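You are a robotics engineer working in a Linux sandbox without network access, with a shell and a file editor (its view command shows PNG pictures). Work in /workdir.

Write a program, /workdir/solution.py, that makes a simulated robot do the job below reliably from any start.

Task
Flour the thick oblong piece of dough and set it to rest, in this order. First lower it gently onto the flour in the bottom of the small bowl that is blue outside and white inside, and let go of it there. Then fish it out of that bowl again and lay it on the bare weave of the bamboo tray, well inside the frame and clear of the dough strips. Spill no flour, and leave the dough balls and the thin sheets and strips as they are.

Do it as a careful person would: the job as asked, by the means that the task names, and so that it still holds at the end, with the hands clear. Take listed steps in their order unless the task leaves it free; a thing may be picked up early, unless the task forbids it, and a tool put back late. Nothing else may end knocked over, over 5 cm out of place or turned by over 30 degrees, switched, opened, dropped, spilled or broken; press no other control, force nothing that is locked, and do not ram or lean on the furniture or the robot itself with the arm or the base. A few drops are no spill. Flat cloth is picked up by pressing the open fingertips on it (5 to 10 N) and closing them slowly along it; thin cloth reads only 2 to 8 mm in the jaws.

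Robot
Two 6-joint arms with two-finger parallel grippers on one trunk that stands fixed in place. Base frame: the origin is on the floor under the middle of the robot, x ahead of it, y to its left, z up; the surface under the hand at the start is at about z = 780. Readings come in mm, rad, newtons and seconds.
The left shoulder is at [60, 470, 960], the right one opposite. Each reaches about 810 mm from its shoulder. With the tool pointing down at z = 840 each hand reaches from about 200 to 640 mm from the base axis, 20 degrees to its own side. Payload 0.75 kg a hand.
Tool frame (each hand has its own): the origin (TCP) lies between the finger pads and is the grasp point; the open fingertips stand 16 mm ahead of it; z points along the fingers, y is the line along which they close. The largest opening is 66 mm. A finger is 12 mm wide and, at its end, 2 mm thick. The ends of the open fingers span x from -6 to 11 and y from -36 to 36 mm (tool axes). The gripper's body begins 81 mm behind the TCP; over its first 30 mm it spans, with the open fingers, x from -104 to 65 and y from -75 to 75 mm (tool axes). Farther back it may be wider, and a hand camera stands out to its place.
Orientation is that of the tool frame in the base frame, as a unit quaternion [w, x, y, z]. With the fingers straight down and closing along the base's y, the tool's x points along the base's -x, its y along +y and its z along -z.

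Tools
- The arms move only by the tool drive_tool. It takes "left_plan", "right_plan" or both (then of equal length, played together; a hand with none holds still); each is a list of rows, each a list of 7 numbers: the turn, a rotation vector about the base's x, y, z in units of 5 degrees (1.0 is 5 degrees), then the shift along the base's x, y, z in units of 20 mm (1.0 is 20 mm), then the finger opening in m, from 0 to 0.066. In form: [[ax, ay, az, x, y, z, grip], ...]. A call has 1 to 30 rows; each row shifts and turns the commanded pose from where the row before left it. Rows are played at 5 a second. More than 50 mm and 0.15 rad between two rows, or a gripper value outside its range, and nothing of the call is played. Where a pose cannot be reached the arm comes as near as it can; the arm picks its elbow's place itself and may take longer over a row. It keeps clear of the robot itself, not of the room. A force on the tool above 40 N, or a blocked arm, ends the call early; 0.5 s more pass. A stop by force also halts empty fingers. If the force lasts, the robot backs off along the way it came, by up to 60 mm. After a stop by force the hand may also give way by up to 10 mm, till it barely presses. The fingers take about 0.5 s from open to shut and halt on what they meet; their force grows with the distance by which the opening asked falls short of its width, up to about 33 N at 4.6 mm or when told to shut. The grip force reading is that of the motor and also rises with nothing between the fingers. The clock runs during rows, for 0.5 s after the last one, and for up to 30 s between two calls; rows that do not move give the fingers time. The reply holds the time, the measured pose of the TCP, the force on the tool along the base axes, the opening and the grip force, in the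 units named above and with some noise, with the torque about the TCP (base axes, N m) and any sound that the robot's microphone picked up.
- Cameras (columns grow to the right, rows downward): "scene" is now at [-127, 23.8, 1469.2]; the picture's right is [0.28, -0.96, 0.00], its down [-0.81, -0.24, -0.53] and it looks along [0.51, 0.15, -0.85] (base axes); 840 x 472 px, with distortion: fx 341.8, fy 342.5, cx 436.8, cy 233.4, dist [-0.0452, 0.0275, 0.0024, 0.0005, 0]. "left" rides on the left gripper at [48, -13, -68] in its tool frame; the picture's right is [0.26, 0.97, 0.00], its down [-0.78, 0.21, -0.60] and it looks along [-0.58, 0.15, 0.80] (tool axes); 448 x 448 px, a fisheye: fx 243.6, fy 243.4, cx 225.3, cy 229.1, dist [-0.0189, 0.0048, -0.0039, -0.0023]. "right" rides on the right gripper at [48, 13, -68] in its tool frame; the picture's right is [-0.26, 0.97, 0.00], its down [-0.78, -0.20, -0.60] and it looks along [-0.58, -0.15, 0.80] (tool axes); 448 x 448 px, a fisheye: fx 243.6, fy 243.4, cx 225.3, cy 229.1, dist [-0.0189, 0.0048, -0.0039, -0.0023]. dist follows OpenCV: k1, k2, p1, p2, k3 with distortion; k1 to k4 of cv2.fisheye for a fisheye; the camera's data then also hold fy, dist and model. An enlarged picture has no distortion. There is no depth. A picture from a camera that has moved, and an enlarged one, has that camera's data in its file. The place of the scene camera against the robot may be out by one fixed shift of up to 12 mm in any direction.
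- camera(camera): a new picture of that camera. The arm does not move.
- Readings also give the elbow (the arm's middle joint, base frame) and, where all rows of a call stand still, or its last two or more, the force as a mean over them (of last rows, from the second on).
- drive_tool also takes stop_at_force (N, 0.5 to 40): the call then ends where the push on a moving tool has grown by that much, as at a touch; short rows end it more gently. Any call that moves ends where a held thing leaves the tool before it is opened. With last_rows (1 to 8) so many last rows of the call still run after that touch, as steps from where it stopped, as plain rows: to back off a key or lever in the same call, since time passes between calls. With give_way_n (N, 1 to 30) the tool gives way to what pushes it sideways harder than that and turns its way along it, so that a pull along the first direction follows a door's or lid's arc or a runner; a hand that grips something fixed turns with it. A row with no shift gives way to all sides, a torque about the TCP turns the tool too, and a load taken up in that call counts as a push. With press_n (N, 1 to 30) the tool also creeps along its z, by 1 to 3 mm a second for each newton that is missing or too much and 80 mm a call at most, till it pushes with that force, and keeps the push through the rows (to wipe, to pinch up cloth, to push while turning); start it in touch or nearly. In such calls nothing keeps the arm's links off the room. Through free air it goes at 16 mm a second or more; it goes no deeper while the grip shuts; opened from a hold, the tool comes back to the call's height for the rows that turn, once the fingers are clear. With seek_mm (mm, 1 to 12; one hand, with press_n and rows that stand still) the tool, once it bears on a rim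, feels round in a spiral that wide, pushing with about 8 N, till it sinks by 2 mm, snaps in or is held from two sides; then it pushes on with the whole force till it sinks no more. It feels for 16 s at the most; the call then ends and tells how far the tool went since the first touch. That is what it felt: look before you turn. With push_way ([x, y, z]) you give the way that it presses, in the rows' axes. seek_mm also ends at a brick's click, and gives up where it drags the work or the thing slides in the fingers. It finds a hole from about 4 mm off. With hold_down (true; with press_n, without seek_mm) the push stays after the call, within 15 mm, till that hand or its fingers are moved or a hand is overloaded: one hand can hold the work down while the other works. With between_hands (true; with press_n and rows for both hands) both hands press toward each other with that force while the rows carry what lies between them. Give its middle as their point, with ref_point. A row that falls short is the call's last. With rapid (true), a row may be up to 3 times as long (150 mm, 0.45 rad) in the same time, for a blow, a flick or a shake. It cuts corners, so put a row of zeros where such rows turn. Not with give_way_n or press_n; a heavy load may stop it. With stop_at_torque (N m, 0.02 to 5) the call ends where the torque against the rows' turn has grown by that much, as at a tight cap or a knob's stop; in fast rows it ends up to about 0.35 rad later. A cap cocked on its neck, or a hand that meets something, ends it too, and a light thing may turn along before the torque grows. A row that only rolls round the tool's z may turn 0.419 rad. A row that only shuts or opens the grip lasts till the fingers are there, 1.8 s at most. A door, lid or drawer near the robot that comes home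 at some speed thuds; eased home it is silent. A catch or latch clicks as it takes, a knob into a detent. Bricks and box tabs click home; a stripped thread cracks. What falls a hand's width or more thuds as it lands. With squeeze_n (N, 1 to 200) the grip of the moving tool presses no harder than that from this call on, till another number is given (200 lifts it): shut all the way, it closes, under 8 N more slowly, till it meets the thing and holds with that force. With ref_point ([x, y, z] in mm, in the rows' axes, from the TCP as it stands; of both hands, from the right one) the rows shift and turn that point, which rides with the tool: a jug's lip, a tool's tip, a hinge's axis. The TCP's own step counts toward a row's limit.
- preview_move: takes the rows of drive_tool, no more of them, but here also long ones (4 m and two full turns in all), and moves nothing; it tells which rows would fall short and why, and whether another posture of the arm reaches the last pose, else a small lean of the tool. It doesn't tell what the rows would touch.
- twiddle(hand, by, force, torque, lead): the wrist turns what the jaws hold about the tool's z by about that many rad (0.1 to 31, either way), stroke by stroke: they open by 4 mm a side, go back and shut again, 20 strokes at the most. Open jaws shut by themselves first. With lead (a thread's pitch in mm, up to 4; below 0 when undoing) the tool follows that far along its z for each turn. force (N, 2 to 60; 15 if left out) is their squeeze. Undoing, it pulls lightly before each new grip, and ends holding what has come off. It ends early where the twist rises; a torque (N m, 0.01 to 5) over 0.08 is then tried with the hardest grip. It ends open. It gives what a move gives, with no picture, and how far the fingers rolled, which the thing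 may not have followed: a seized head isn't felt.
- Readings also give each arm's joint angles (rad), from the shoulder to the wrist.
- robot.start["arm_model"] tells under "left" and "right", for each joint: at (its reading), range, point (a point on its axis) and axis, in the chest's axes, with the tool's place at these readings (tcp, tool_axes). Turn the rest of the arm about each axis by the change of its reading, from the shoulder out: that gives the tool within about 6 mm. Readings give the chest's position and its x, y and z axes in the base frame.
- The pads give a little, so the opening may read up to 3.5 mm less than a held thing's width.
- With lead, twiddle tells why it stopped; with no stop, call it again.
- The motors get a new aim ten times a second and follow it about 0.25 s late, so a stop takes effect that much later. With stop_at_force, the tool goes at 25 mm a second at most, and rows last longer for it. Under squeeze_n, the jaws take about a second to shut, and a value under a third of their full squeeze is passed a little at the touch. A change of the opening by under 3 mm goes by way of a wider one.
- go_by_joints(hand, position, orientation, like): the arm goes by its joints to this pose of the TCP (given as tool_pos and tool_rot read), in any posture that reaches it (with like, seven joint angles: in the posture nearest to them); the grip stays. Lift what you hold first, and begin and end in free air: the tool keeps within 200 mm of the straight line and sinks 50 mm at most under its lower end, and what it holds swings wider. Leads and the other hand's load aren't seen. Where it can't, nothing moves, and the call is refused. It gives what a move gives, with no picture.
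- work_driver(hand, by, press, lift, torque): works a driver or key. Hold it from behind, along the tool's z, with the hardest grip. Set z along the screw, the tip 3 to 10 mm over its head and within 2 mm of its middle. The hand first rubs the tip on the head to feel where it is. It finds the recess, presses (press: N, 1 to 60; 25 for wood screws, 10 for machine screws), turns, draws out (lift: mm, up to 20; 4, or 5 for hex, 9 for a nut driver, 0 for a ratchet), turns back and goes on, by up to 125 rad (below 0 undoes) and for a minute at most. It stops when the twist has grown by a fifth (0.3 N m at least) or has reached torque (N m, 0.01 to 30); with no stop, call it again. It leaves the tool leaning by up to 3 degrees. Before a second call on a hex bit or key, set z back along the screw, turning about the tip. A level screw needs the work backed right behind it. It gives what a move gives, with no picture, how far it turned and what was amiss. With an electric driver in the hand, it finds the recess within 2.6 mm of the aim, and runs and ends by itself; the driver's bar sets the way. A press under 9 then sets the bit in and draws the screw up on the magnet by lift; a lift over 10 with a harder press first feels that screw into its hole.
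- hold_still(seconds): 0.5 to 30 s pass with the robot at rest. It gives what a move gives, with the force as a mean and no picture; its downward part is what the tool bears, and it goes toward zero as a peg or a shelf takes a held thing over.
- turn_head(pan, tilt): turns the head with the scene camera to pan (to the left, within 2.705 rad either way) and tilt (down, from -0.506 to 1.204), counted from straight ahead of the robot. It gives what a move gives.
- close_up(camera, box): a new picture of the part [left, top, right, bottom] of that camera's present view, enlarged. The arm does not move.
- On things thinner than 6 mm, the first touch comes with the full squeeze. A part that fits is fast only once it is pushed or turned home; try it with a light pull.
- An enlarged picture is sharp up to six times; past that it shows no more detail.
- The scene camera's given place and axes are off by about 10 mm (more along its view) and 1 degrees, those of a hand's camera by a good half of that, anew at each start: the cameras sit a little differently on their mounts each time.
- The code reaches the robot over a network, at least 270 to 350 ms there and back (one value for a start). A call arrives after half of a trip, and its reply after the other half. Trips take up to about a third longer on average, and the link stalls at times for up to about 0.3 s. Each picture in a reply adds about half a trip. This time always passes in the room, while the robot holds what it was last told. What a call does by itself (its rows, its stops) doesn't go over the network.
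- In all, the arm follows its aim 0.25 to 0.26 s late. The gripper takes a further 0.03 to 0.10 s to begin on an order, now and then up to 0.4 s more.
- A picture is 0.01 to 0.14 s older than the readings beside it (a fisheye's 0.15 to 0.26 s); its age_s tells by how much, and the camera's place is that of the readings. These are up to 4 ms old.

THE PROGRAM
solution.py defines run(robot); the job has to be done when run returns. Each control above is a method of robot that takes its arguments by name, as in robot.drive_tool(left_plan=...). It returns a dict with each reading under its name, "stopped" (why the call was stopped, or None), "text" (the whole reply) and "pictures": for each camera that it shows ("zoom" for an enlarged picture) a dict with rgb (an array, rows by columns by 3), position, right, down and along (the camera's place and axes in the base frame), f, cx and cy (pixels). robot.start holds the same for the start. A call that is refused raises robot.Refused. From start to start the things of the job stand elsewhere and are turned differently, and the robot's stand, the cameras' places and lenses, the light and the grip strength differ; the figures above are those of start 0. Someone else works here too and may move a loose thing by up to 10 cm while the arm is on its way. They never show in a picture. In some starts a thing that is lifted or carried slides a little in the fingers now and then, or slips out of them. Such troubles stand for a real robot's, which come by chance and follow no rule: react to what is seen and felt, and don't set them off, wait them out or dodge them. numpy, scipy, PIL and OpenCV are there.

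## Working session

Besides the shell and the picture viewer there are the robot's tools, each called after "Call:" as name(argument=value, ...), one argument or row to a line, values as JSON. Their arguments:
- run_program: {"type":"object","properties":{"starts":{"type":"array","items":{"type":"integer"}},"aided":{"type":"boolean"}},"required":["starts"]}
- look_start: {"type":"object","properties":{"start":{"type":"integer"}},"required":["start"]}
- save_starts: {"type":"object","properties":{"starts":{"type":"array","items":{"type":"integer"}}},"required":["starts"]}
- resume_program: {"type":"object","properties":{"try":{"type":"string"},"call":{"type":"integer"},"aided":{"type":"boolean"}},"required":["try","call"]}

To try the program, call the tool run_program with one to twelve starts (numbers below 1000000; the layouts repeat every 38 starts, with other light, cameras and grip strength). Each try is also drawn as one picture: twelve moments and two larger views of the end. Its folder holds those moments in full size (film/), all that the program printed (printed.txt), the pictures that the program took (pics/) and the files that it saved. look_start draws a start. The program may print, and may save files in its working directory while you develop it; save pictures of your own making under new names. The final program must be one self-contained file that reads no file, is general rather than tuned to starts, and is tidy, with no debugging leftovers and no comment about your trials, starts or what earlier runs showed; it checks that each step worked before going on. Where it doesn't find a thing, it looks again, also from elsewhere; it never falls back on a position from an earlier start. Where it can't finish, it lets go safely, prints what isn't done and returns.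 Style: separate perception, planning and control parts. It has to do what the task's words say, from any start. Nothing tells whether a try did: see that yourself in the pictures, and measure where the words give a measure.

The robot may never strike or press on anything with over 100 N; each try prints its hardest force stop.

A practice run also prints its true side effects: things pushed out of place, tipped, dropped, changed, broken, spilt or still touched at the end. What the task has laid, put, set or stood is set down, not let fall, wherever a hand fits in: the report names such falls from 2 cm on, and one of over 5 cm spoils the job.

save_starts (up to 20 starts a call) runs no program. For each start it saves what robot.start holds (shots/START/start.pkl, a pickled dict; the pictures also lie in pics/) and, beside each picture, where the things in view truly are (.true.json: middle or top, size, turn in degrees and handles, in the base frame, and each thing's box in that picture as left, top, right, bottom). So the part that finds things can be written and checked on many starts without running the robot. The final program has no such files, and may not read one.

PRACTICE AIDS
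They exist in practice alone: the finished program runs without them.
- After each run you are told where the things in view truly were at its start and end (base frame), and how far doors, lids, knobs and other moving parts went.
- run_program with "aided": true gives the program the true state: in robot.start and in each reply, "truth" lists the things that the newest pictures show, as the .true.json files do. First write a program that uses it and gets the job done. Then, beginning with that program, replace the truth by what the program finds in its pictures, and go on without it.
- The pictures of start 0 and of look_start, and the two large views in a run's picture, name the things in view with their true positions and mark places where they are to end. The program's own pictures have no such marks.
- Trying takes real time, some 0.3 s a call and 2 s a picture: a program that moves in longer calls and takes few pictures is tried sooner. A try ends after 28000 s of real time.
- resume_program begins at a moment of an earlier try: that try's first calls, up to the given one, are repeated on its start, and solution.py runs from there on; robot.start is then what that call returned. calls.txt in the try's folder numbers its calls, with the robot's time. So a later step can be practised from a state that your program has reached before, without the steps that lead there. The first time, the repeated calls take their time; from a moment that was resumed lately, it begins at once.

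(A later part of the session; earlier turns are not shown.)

View /tmp/m.png

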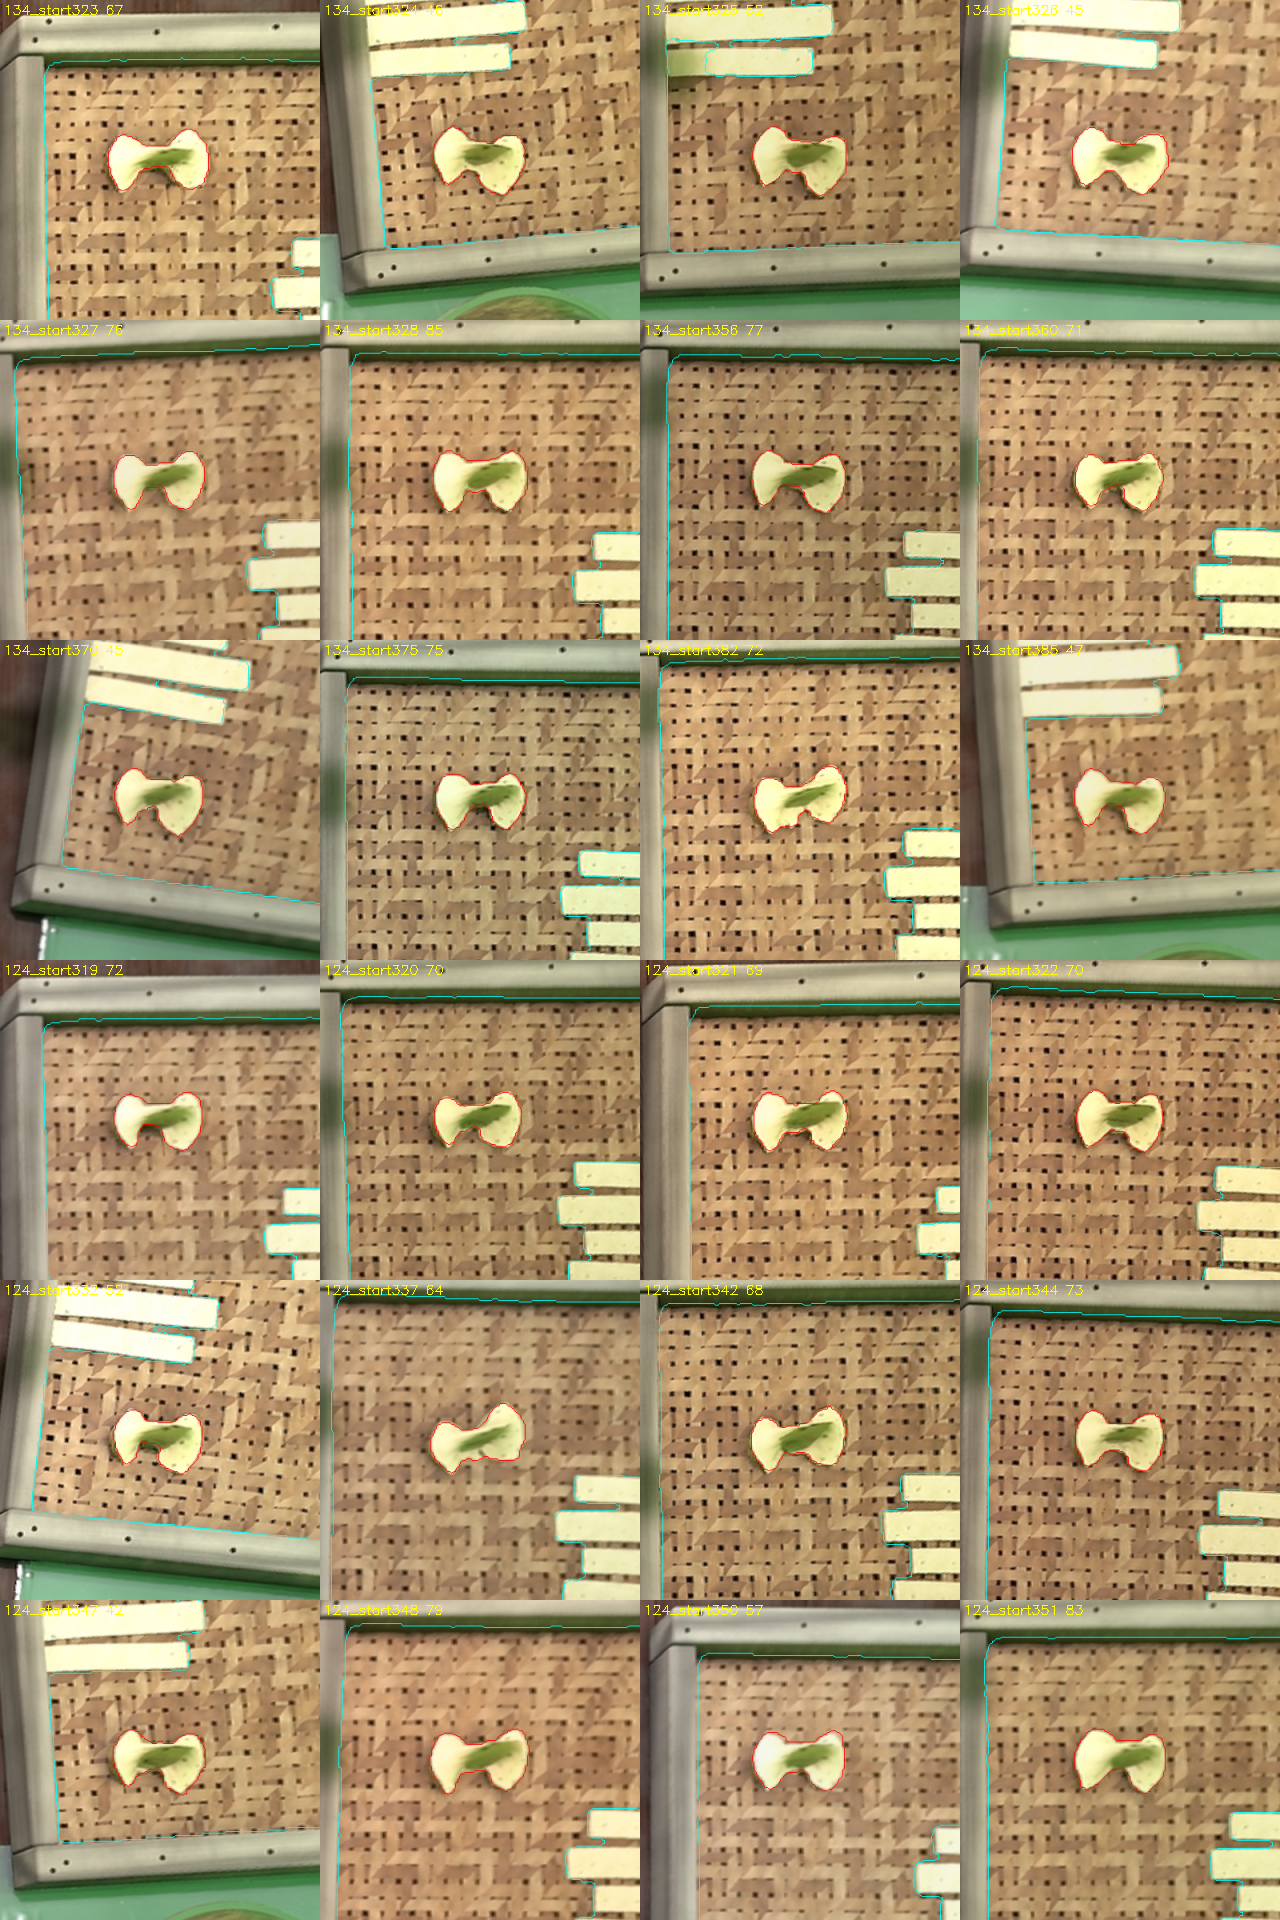

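```bash
cd /workdir; dev/build.sh final; awk 'length>120{print FILENAME": "FNR}' solution.py; grep -n -i -E "\b(open\(|pickle|truth|debug|trial|todo|imwrite|run [0-9]|start [0-9])" solution.py; grep -n "print(" solution.py; python - <<'E'
import ast,re,collections
s=open('/workdir/solution.py').read(); t=ast.parse(s)
names=set()
for n in ast.walk(t):
    if isinstance(n,(ast.FunctionDef,ast.ClassDef)): names.add(n.name)
    elif isinstance(n,ast.Name) and isinstance(n.ctx,ast.Store): names.add(n.id)
    elif isinstance(n,ast.Attribute) and isinstance(n.ctx,ast.Store): names.add(n.attr)
    elif isinstance(n,ast.alias): names.add(n.asname or n.name)
    elif isinstance(n,ast.arg): names.add(n.arg)
c=collections.Counter(re.findall(r'\w+',s))
print('used once:',[n for n in names if c[n]<2])
E
cat src/b_cam.py src/c_bowl.py src/d_dough.py src/e_scene.py
```

```text
1372 solution.py
1356:        print("Not done: the dough is " + ("floured, but not" if self.floured else "neither floured nor")
1363:                    print("Done: the floured dough rests on the tray's bare weave.")
1367:                print(f"Looking again, since {trouble}.")
used once: []


# ======================================================================
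# Perception: cameras
# ======================================================================

Shot = namedtuple("Shot", "picture gap loaded")


def camera_pose(picture):
    axes = np.array([picture["right"], picture["down"], picture["along"]], float).T
    return np.array(picture["position"], float), Rotation.from_matrix(axes).as_matrix()


class View:
    """A picture with the camera that took it."""

    def __init__(self, picture, pose=None):
        self.rgb = np.ascontiguousarray(picture["rgb"], np.uint8)
        self.position, self.axes = pose or camera_pose(picture)
        self.focal = np.array([picture["f"], picture.get("fy", picture["f"])], float)
        self.centre = np.array([picture["cx"], picture["cy"]], float)
        self.fisheye = picture.get("model") == "fisheye"
        self.dist = np.array(picture.get("dist", np.zeros(5)), float)
        self.clear = np.ones(self.rgb.shape[:2], np.uint8)     # pixels that show the room

    def _fisheye_radius(self, angle):
        k, square = self.dist, angle * angle
        return angle * (1 + square * (k[0] + square * (k[1] + square * (k[2] + square * k[3]))))

    def pixels(self, local):
        """Pixels of points given in the camera's own axes."""
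        x, y, z = local[..., 0], local[..., 1], local[..., 2]
        if self.fisheye:
            radius = np.hypot(x, y) + 1e-9
            gain = self._fisheye_radius(np.minimum(np.arctan2(radius, z), 1.4)) / radius
            return np.stack([x * gain, y * gain], -1) * self.focal + self.centre
        k = self.dist
        x, y = (np.clip(v / np.maximum(z, 1e-3), -3, 3) for v in (x, y))
        square = x * x + y * y
        gain = 1 + square * (k[0] + square * (k[1] + square * k[4]))
        u = x * gain + 2 * k[2] * x * y + k[3] * (square + 2 * x * x)
        v = y * gain + 2 * k[3] * x * y + k[2] * (square + 2 * y * y)
        return np.stack([u, v], -1) * self.focal + self.centre

    def project(self, points):
        return self.pixels((np.asarray(points, float) - self.position) @ self.axes)

    def box_around(self, points):
        pixels = self.project(points)
        return [int(v) for v in np.clip([pixels.min(0), pixels.max(0)], 0, self.rgb.shape[1::-1]).ravel()]

    def sample(self, points):
        """Colours at an array of points, and whether each of them is in clear sight."""
        pixels = self.project(points)
        return lookup(self.rgb, pixels), lookup(self.clear, pixels) > 0.99


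def lookup(image, pixels):
    """Interpolated values of an image at a two-dimensional array of pixels."""
    pixels = pixels.astype(np.float32)
    return cv2.remap(np.asarray(image, np.float32), pixels[..., 0], pixels[..., 1], cv2.INTER_LINEAR)


class TopView:
    """A view redrawn on a level plane, with columns along x and rows along y."""

    def __init__(self, view, centre, half, z, step):
        self.step = step
        self.corner = np.asarray(centre, float)[:2] - np.asarray(half, float)
        xs, ys = (np.arange(0, 2 * h, step) for h in np.broadcast_to(half, 2))
        self.xy = np.stack(np.meshgrid(xs, ys), -1) + self.corner
        self.rgb, self.seen = view.sample(at_height(self.xy, z))

    def place(self, pixel):
        return self.corner + self.step * np.asarray(pixel, float)

    def pixel(self, xy):
        return (np.asarray(xy, float) - self.corner) / self.step

    def mask(self, outline):
        corners = np.round(self.pixel(outline)).astype(np.int32)
        return cv2.fillPoly(np.zeros(self.seen.shape, np.uint8), [corners], 1) > 0


def log_colour(rgb):
    return np.log(np.asarray(rgb, np.float32) + 8.0)


def disc(radius):
    size = 2 * int(round(radius)) + 1
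    return cv2.getStructuringElement(cv2.MORPH_ELLIPSE, (size, size))


class HandCamera:
    """A hand's camera. It learns its true mount from the outline of the fingers."""

    # The outline of a finger near its tip, in the tool's axes; y counts outwards from the pad.
    OUTLINE = np.array([[11.4, 17.8, -18.0], [5.4, 0.1, 16.0], [-5.4, 0.1, 16.3], [-26.6, 6.0, -42.0]])
    # Rough bodies that hide the room from the camera.
    FINGER_TIP = [(x, y, z) for xs, ys, z in (((-6, 6), (0, 3), 17), ((-24, 14), (4, 25), -32))
                  for x in xs for y in ys]
    FINGER_BASE = [(x, y, z) for x in (-31, 15) for y in (4, 30) for z in (-32, -75)]
    LOAD = at_height(direction(np.arange(12) * np.pi / 6).T * (19, 28) + (27, 0), TIPS[2])
    FIELD = 1.0          # half angle of the useful part of the fisheye

    def __init__(self, picture, tcp, axes):
        self.lens = View(picture)
        self.given_place = axes.T @ (self.lens.position - tcp)
        self.given_axes = axes.T @ self.lens.axes
        self.error = np.zeros(6)         # shift, then turn in degrees, in the tool's axes

    def _mount(self, error):
        return self.given_place + error[:3], rotation(np.radians(error[3:])) @ self.given_axes

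    def _pixels(self, points, error):
        place, axes = self._mount(error)
        return self.lens.pixels((points - place) @ axes)

    @staticmethod
    def _both_fingers(points, gap):
        points = np.asarray(points, float) + [0.0, gap / 2, 0.0]
        return np.array([points, points * [1, -1, 1]])

    def _contrast(self, images, error, shifts, width):
        """Mean contrast across the fingers' outline, for each further shift of the mount."""
        jumps = []
        for image, gap in images:
            corners = self._both_fingers(self.OUTLINE, gap)
            for edge, count in enumerate((14, 6, 20)):
                part = np.linspace(0.08, 0.92, count)[:, None]
                points = corners[:, edge, None] * (1 - part) + corners[:, edge + 1, None] * part
                pixels = self._pixels(points - shifts[:, None, None], error)
                across = np.gradient(pixels, axis=2)[..., ::-1] * [1, -1]
                across *= width / np.linalg.norm(across, axis=-1, keepdims=True)
                sides = [lookup(image, (pixels + s * across).reshape(len(shifts), -1, 2)) for s in (1, -1)]
                jumps.append(np.abs(sides[0] - sides[1]).mean(-1))
        jumps = np.concatenate(jumps, 1)
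        return (jumps / (jumps + 0.4)).mean(1)

    def calibrate(self, shots):
        """Fits the mount to pictures that show the fingers before something pale."""
        images = [(cv2.GaussianBlur(log_colour(shot.picture["rgb"]), (0, 0), 0.8), shot.gap) for shot in shots]
        steps = np.arange(-16.0, 16.1, 1.6)
        shifts = np.stack(np.meshgrid(steps, steps, steps), -1).reshape(-1, 3)
        shifts = shifts[np.linalg.norm(shifts, axis=1) < 19]
        best = shifts[np.argsort(-self._contrast(images, np.zeros(6), shifts, 3.0))[:3]]

        def cost(error):
            return 0.002 * np.sum(error[3:] ** 2) - self._contrast(images, error, np.zeros((1, 3)), 1.3)[0]

        fits = [minimize(cost, np.r_[shift, 0, 0, 0], method="L-BFGS-B", options={"eps": 0.05, "maxiter": 15})
                for shift in best]
        self.error = min(fits, key=lambda fit: fit.fun).x

    def read_pose(self, picture):
        """The fingertips and the tool's axes as they were read with a picture."""
        position, axes = camera_pose(picture)
        axes = axes @ self.given_axes.T
        return position + axes @ (TIPS - self.given_place), axes

    def pose(self, tips, axes):
        """The camera's place and axes for a pose of the fingertips."""
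        place, turn = self._mount(self.error)
        return tips + axes @ (place - TIPS), axes @ turn

    def clear_pixels(self, view, gap, loaded):
        """Where a plain or enlarged picture shows the room rather than the hand and its load."""
        clear = np.zeros(self.lens.clear.shape, np.uint8)
        cv2.circle(clear, tuple(int(c) for c in self.lens.centre), int(self.FIELD * self.lens.focal[0]), 1, -1)
        bodies = [*self._both_fingers(self.FINGER_TIP, gap), *self._both_fingers(self.FINGER_BASE, gap)]
        for points in bodies + [self.LOAD] * loaded:
            points = ((points[:, None] + points[None]) / 2).reshape(-1, 3)
            cv2.fillConvexPoly(clear, cv2.convexHull(self._pixels(points, self.error).astype(np.int32)), 0)
        clear = cv2.erode(clear, disc(2))
        if view.fisheye:
            return clear
        lines = at_height((np.dstack(np.indices(view.clear.shape)[::-1]) - view.centre) / view.focal, 1.0)
        return lookup(clear, self.lens.pixels(lines))


class HandError:
    """How a hand truly lies against its readings: a tilt that swings with the arm, and a height."""

    def __init__(self, shoulder, values=(0.0, 0.0, 0.0, 0.0)):
        self.shoulder = shoulder
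        self.tilt, self.lift = np.radians(values[:3]), values[3] * UP

    def _turn(self, tips):
        return rotation(rotation(UP * bearing(tips - self.shoulder)) @ self.tilt)

    def to_true(self, tips, axes):
        return tips + self.lift, self._turn(tips) @ axes

    def to_read(self, tips, axes):
        return tips - self.lift, self._turn(tips).T @ axes


# ======================================================================
# Perception: the bowl
# ======================================================================

Rim = namedtuple("Rim", "middle points")
Sighting = namedtuple("Sighting", "picture lines middle")    # with the lines of sight to the rim, in camera axes


def bowl_candidates(view, centre, half):
    """Middles of pale discs as large as the bowl's rim, the clearest first."""
    top = TopView(view, centre, np.asarray(half) + 100.0, RIM_Z, 3.0)
    pale = cv2.GaussianBlur(log_colour(top.rgb.min(-1)), (0, 0), 0.8)
    score, count = np.zeros(pale.shape), np.zeros(pale.shape)
    for angle in np.arange(32) * np.pi / 16:
        shifts = [-np.round(direction(angle)[::-1] * (RIM_RADIUS + d) / top.step).astype(int) for d in (-11, 11)]
        inner, outer = (np.roll(pale, shift, (0, 1)) for shift in shifts)
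        seen = np.roll(top.seen, shifts[0], (0, 1)) & np.roll(top.seen, shifts[1], (0, 1))
        score += seen * np.clip(inner - outer, -0.6, 0.6) / 0.6
        count += seen
    score /= np.maximum(count, 8)
    peaks = np.argwhere((score == ndimage.maximum_filter(score, 21)) & (score > 0.55))
    middles = []
    for row, column in sorted(peaks, key=lambda p: -score[tuple(p)]):
        near = np.linalg.norm(top.xy - top.xy[row, column], axis=-1) < 30
        middle = top.xy[near & (score > score[row, column] - 0.05)].mean(0)
        if all(np.linalg.norm(middle - other) > 30 for other in middles):
            middles.append(middle)
    return middles


def fit_circle(points, middle, radius, scatter):
    def misses(circle):
        return np.linalg.norm(points - circle[:2], axis=1) - circle[2]

    fit = least_squares(misses, np.r_[middle, radius], loss="cauchy", f_scale=scatter)
    return fit.x[:2], fit.x[2], fit.fun


def trace_rim(view, middle):
    """The rim's middle and points on it, or None unless such a circle shows wherever the view is clear."""
    spokes = direction(np.arange(120) * np.pi / 60).T
    radius = RIM_RADIUS
    for span in (16.0, 6.0):
        radii = radius + np.arange(-span, span, 0.25)
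        rgb, seen = view.sample(at_height(middle + spokes[:, None] * radii[:, None], RIM_Z))
        seen = ndimage.minimum_filter1d(seen, 13, axis=1)
        fall = -ndimage.gaussian_filter1d(rgb[..., 0], 3.0, axis=1, order=1) * seen
        strength = fall.max(1)
        good = strength > max(1.0, 0.2 * np.percentile(strength, 90))
        if good.sum() < 15:
            return None
        points = (middle + spokes * radii[fall.argmax(1), None])[good]
        middle, radius, misses = fit_circle(points, middle, radius, span / 8)
    points = points[np.abs(misses) < 2.0]
    if len(points) < max(22, 0.7 * seen[:, len(radii) // 2].sum()) or abs(radius - RIM_RADIUS) > 10:
        return None
    return Rim(middle, at_height(points, RIM_Z))


def is_blue_outside(view, middle):
    angles = bearing(view.position[:2] - middle) + np.linspace(-0.7, 0.7, 20)
    spots = middle + direction(angles).T[:, None] * (RIM_RADIUS + np.arange(0.0, 14.0))[:, None]
    colour = log_colour(view.sample(at_height(spots, RIM_Z))[0])
    return np.median((colour[..., 2] - colour[..., 0]).max(1)) > 0.15


def find_rims(view, centre, half):
    return filter(None, (trace_rim(view, middle) for middle in bowl_candidates(view, centre, half)))


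def find_rim(view, near):
    """The bowl's rim in a view from above, or None."""
    return max(find_rims(view, near, 110.0), key=lambda rim: len(rim.points), default=None)


def find_bowl(view, centre, half):
    """The middle of the blue and white bowl in a view from the side, or None."""
    return next((rim.middle for rim in find_rims(view, centre, half)
                 if len(rim.points) > 80 and is_blue_outside(view, rim.middle)), None)


def fit_hand_error(camera, shoulder, sightings, middle):
    """The hand's error that makes one level circle of all sightings of the rim, its middle and the misfit."""
    poses = [camera.read_pose(sighting.picture) for sighting in sightings]

    def misses(values):
        error, parts = HandError(shoulder, values), []
        for pose, sighting in zip(poses, sightings):
            position, axes = camera.pose(*error.to_true(*pose))
            lines = sighting.lines @ axes.T
            points = position + lines * (RIM_Z - position[2]) / lines[:, 2:]
            parts.append(np.linalg.norm(points[:, :2] - values[4:], axis=1) - RIM_RADIUS)
        return np.concatenate(parts)

    fit = least_squares(misses, np.r_[np.zeros(4), middle], loss="soft_l1", f_scale=0.4)
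    return HandError(shoulder, fit.x), fit.x[4:], np.sqrt(np.mean(fit.fun ** 2))


# ======================================================================
# Perception: the dough, the tray and the table
# ======================================================================

Dough = namedtuple("Dough", "outline bowl")     # with the middle of the bowl that it lies in, or None

GLARE = 225.0        # colours this bright may be washed out


def warmth(rgb):
    """Redness against blue and green, weighed so that shade hardly changes it."""
    return log_colour(rgb) @ np.array([1.7, -0.7, -1.0], np.float32)


def sharp_outlines(top, feature, areas, contrast):
    """Level lines of a feature that enclose a fitting area, each with its sharpness from 0 to 1."""
    steepness = np.hypot(*np.gradient(feature))
    steepness = steepness / (steepness + contrast)
    in_sight = cv2.erode(top.seen.astype(np.uint8), disc(3), borderValue=0) > 0
    if not in_sight.any():
        return
    for level in np.linspace(*np.percentile(feature[in_sight], [1, 99.9]), 24)[1:-1]:
        mask = cv2.morphologyEx(((feature > level) & top.seen).astype(np.uint8), cv2.MORPH_OPEN, disc(2))
        for contour in cv2.findContours(mask, cv2.RETR_LIST, cv2.CHAIN_APPROX_NONE)[0]:
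            if areas[0] < cv2.contourArea(contour) * top.step ** 2 < areas[1]:
                columns, rows = contour[:, 0].T
                sharpness = np.where(in_sight[rows, columns], steepness[rows, columns], 0.3)
                yield contour, float(np.sort(sharpness)[:len(rows) * 2 // 3].mean())


def filled(top, contour):
    return cv2.drawContours(np.zeros(top.seen.shape, np.uint8), [contour], -1, 1, cv2.FILLED) > 0


def box_sides(top, contour):
    return np.sort(cv2.minAreaRect(contour)[1]) * top.step


def middle_of(outline):
    moments = cv2.moments((outline - outline[0]).astype(np.float32))
    return outline[0] + np.array([moments["m10"], moments["m01"]]) / moments["m00"]


def dough_candidates(top):
    """Scores and outlines of pale yellow patches as large as the dough, flat or pinched."""
    rgb = cv2.GaussianBlur(top.rgb, (0, 0), 1.2)
    colour = log_colour(rgb)
    yellow = np.minimum(rgb[..., 0], rgb[..., 1]) - rgb[..., 2]
    unlike_wood = colour[..., 1] - 0.75 * colour[..., 0]
    for feature, contrast in ((np.sqrt(rgb[..., 1]), 0.5), (yellow, 8.0), (unlike_wood, 0.04)):
        for contour, sharpness in sharp_outlines(top, feature, (1800, 5600), contrast):
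            width, length = box_sides(top, contour)
            area = cv2.contourArea(contour) * top.step ** 2
            if width < 38 or length > 120 or area < 0.4 * width * length:
                continue
            red, green, blue = np.median(colour[filled(top, contour)], axis=0)
            yellowish = green - blue > 0.08 and red - blue > 0.05 and green - red > -0.15 and green > np.log(60)
            if yellowish or min(red, green) > log_colour(GLARE):
                yield sharpness * min(1.0, area / 2500), top.place(contour[:, 0])


def find_dough(top, least, centres, radius):
    """The dough on open ground near one of the centres, or None if nothing scores that much."""
    found = [(score, Dough(outline, None)) for score, outline in dough_candidates(top)
             if score > least and np.linalg.norm(middle_of(outline) - centres, axis=1).min() < radius]
    return max(found, key=lambda item: item[0], default=(0.0, None))[1]


def find_dough_in_bowl(view, bowl):
    """What is yellower than the bowl's wall, or None. Parts in glaring light may be missing."""
    top = TopView(view, bowl, RIM_RADIUS, BOWL_Z, 1.0)
    at_rim = top.xy + (view.position[:2] - top.xy) * (RIM_Z - BOWL_Z) / (view.position[2] - BOWL_Z)
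    inside = top.seen & (np.linalg.norm(at_rim - bowl, axis=-1) < RIM_RADIUS - 8)
    radius = np.linalg.norm(top.xy - bowl, axis=-1)
    bottom, wall = inside & (radius < 55), inside & (radius > 55) & (radius < RIM_RADIUS - 6)
    if bottom.sum() < 2000 or wall.sum() < 300:
        return None
    feature = warmth(cv2.GaussianBlur(top.rgb, (0, 0), 1.0))
    plain, yellowest = np.percentile(feature[wall], 85), np.percentile(feature[bottom], 97)
    mask = (bottom & (feature > plain + max(0.07, 0.22 * (yellowest - plain)))).astype(np.uint8)
    mask = cv2.morphologyEx(cv2.morphologyEx(mask, cv2.MORPH_OPEN, disc(2)), cv2.MORPH_CLOSE, disc(4))
    contours = cv2.findContours(mask, cv2.RETR_EXTERNAL, cv2.CHAIN_APPROX_NONE)[0]
    contour = max(contours, key=cv2.contourArea, default=None)
    if contour is None or np.sum(mask[filled(top, contour)]) < 500 or yellowest - plain < 0.15:
        return None
    return Dough(top.place(contour[:, 0]), bowl)


def find_weave(top):
    """The outline of the tray's bare weave, which leaves out the frame and the strips, or None."""
    rgb = cv2.GaussianBlur(top.rgb, (0, 0), 2.0)
    found = []
    for contour, sharpness in sharp_outlines(top, warmth(rgb), (70000, 160000), 0.04):
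        width, length = box_sides(top, contour)
        pale = np.median(rgb[filled(top, contour), 0]) > np.median(rgb[top.seen, 0])
        if pale and 280 < width < 380 and 300 < length < 460:
            found.append((sharpness, top.place(contour[:, 0])))
    return max(found, key=lambda item: item[0], default=(0.0, None))[1]


def bare_table(top):
    """Where the dark wood of the table shows."""
    green = cv2.GaussianBlur(top.rgb[..., 1], (0, 0), 2.0)
    front = top.seen & (np.abs(top.xy - TABLE_FRONT) < (80, 300)).all(-1)
    return top.seen & (green < 1.6 * np.median(green[front]) + 8)


def lies_as_before(before, now, outline):
    """Whether the weave shows the same pattern in two views, where the arm does not hide it."""
    tops = [TopView(view, middle_of(outline), 220.0, WEAVE_Z, 2.0) for view in (before, now)]
    a, b = (ndimage.gaussian_laplace(log_colour(top.rgb[..., 0]), 1.5) for top in tops)
    ab, aa, bb = (ndimage.gaussian_filter(product, 8.0) for product in (a * b, a * a, b * b))
    inside = ndimage.binary_erosion(tops[0].mask(outline), iterations=10)
    return np.mean((ab > 0.6 * np.sqrt(aa * bb))[inside]) > 0.2


def strand_pattern(view, centre, half):
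    """The weave's light and dark strands from above, without the evenly spaced holes between them."""
    top = TopView(view, centre, half, WEAVE_Z, 2.0)
    shade = cv2.morphologyEx(cv2.GaussianBlur(log_colour(top.rgb[..., 0]), (0, 0), 0.7), cv2.MORPH_CLOSE, disc(2))
    detail = cv2.GaussianBlur(shade, (0, 0), 1.0) - cv2.GaussianBlur(shade, (0, 0), 2.0)
    return np.tanh(100 * detail) * ndimage.binary_erosion(top.seen, iterations=3)


def find_spot(view, other, place):
    """Where a view shows the spot of the weave that the other shows at the place, or None if that is unclear."""
    spot, around = strand_pattern(other, place, 110.0), strand_pattern(view, place, 180.0)
    warps = [cv2.getRotationMatrix2D((len(spot) / 2,) * 2, degrees, scale)
             for degrees in np.linspace(-6.0, 6.0, 9) for scale in np.linspace(0.9, 1.1, 11)]
    patterns = (cv2.warpAffine(spot, warp, spot.shape) for warp in warps)
    match = np.max([cv2.matchTemplate(around, pattern, cv2.TM_CCORR) for pattern in patterns], axis=0).ravel()
    places = grid(place, 70.0, 2.0)
    best = places[match.argmax()]
    return best if match.max() > 1.35 * match[np.linalg.norm(places - best, axis=1) > 12].max() else None


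def depth_inside(outline, points):
    """How far each point lies inside an outline; negative outside."""
    polygon = cv2.approxPolyDP(outline.astype(np.float32), 1.5, True)
    return np.array([cv2.pointPolygonTest(polygon, (float(x), float(y)), True) for x, y in points])


class Scene:
    """What one picture of the head camera shows of the table."""

    CENTRE = np.array([600.0, 130.0])
    HALF = np.array([480.0, 650.0])

    def __init__(self, view):
        self.view = view
        self.top = TopView(view, self.CENTRE, self.HALF, TABLE_Z + DOUGH_THICKNESS, 2.0)
        self.bowl = find_bowl(view, TABLE_FRONT, (300.0, 500.0))
        self.weave = find_weave(self.top)
        self.complete = self.bowl is not None and self.weave is not None

    def dough(self, shoulders, expected):
        """The dough, looked for wherever a hand could get to, or None."""
        in_bowl = find_dough_in_bowl(self.view, self.bowl)
        if in_bowl is not None and expected is not None and np.linalg.norm(expected - self.bowl) < 150:
            return in_bowl
        in_the_open = find_dough(self.top, 0.45, shoulders[:, :2], 750.0)
        return in_bowl if in_the_open is None else in_the_open

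    def free_room(self, dough):
        """A map of the distance to things other than the table, the tray and the dough itself."""
        free = bare_table(self.top) | (np.linalg.norm(self.top.xy - dough, axis=-1) < DOUGH_RADIUS + 10)
        return ndimage.distance_transform_edt(free) * self.top.step
```

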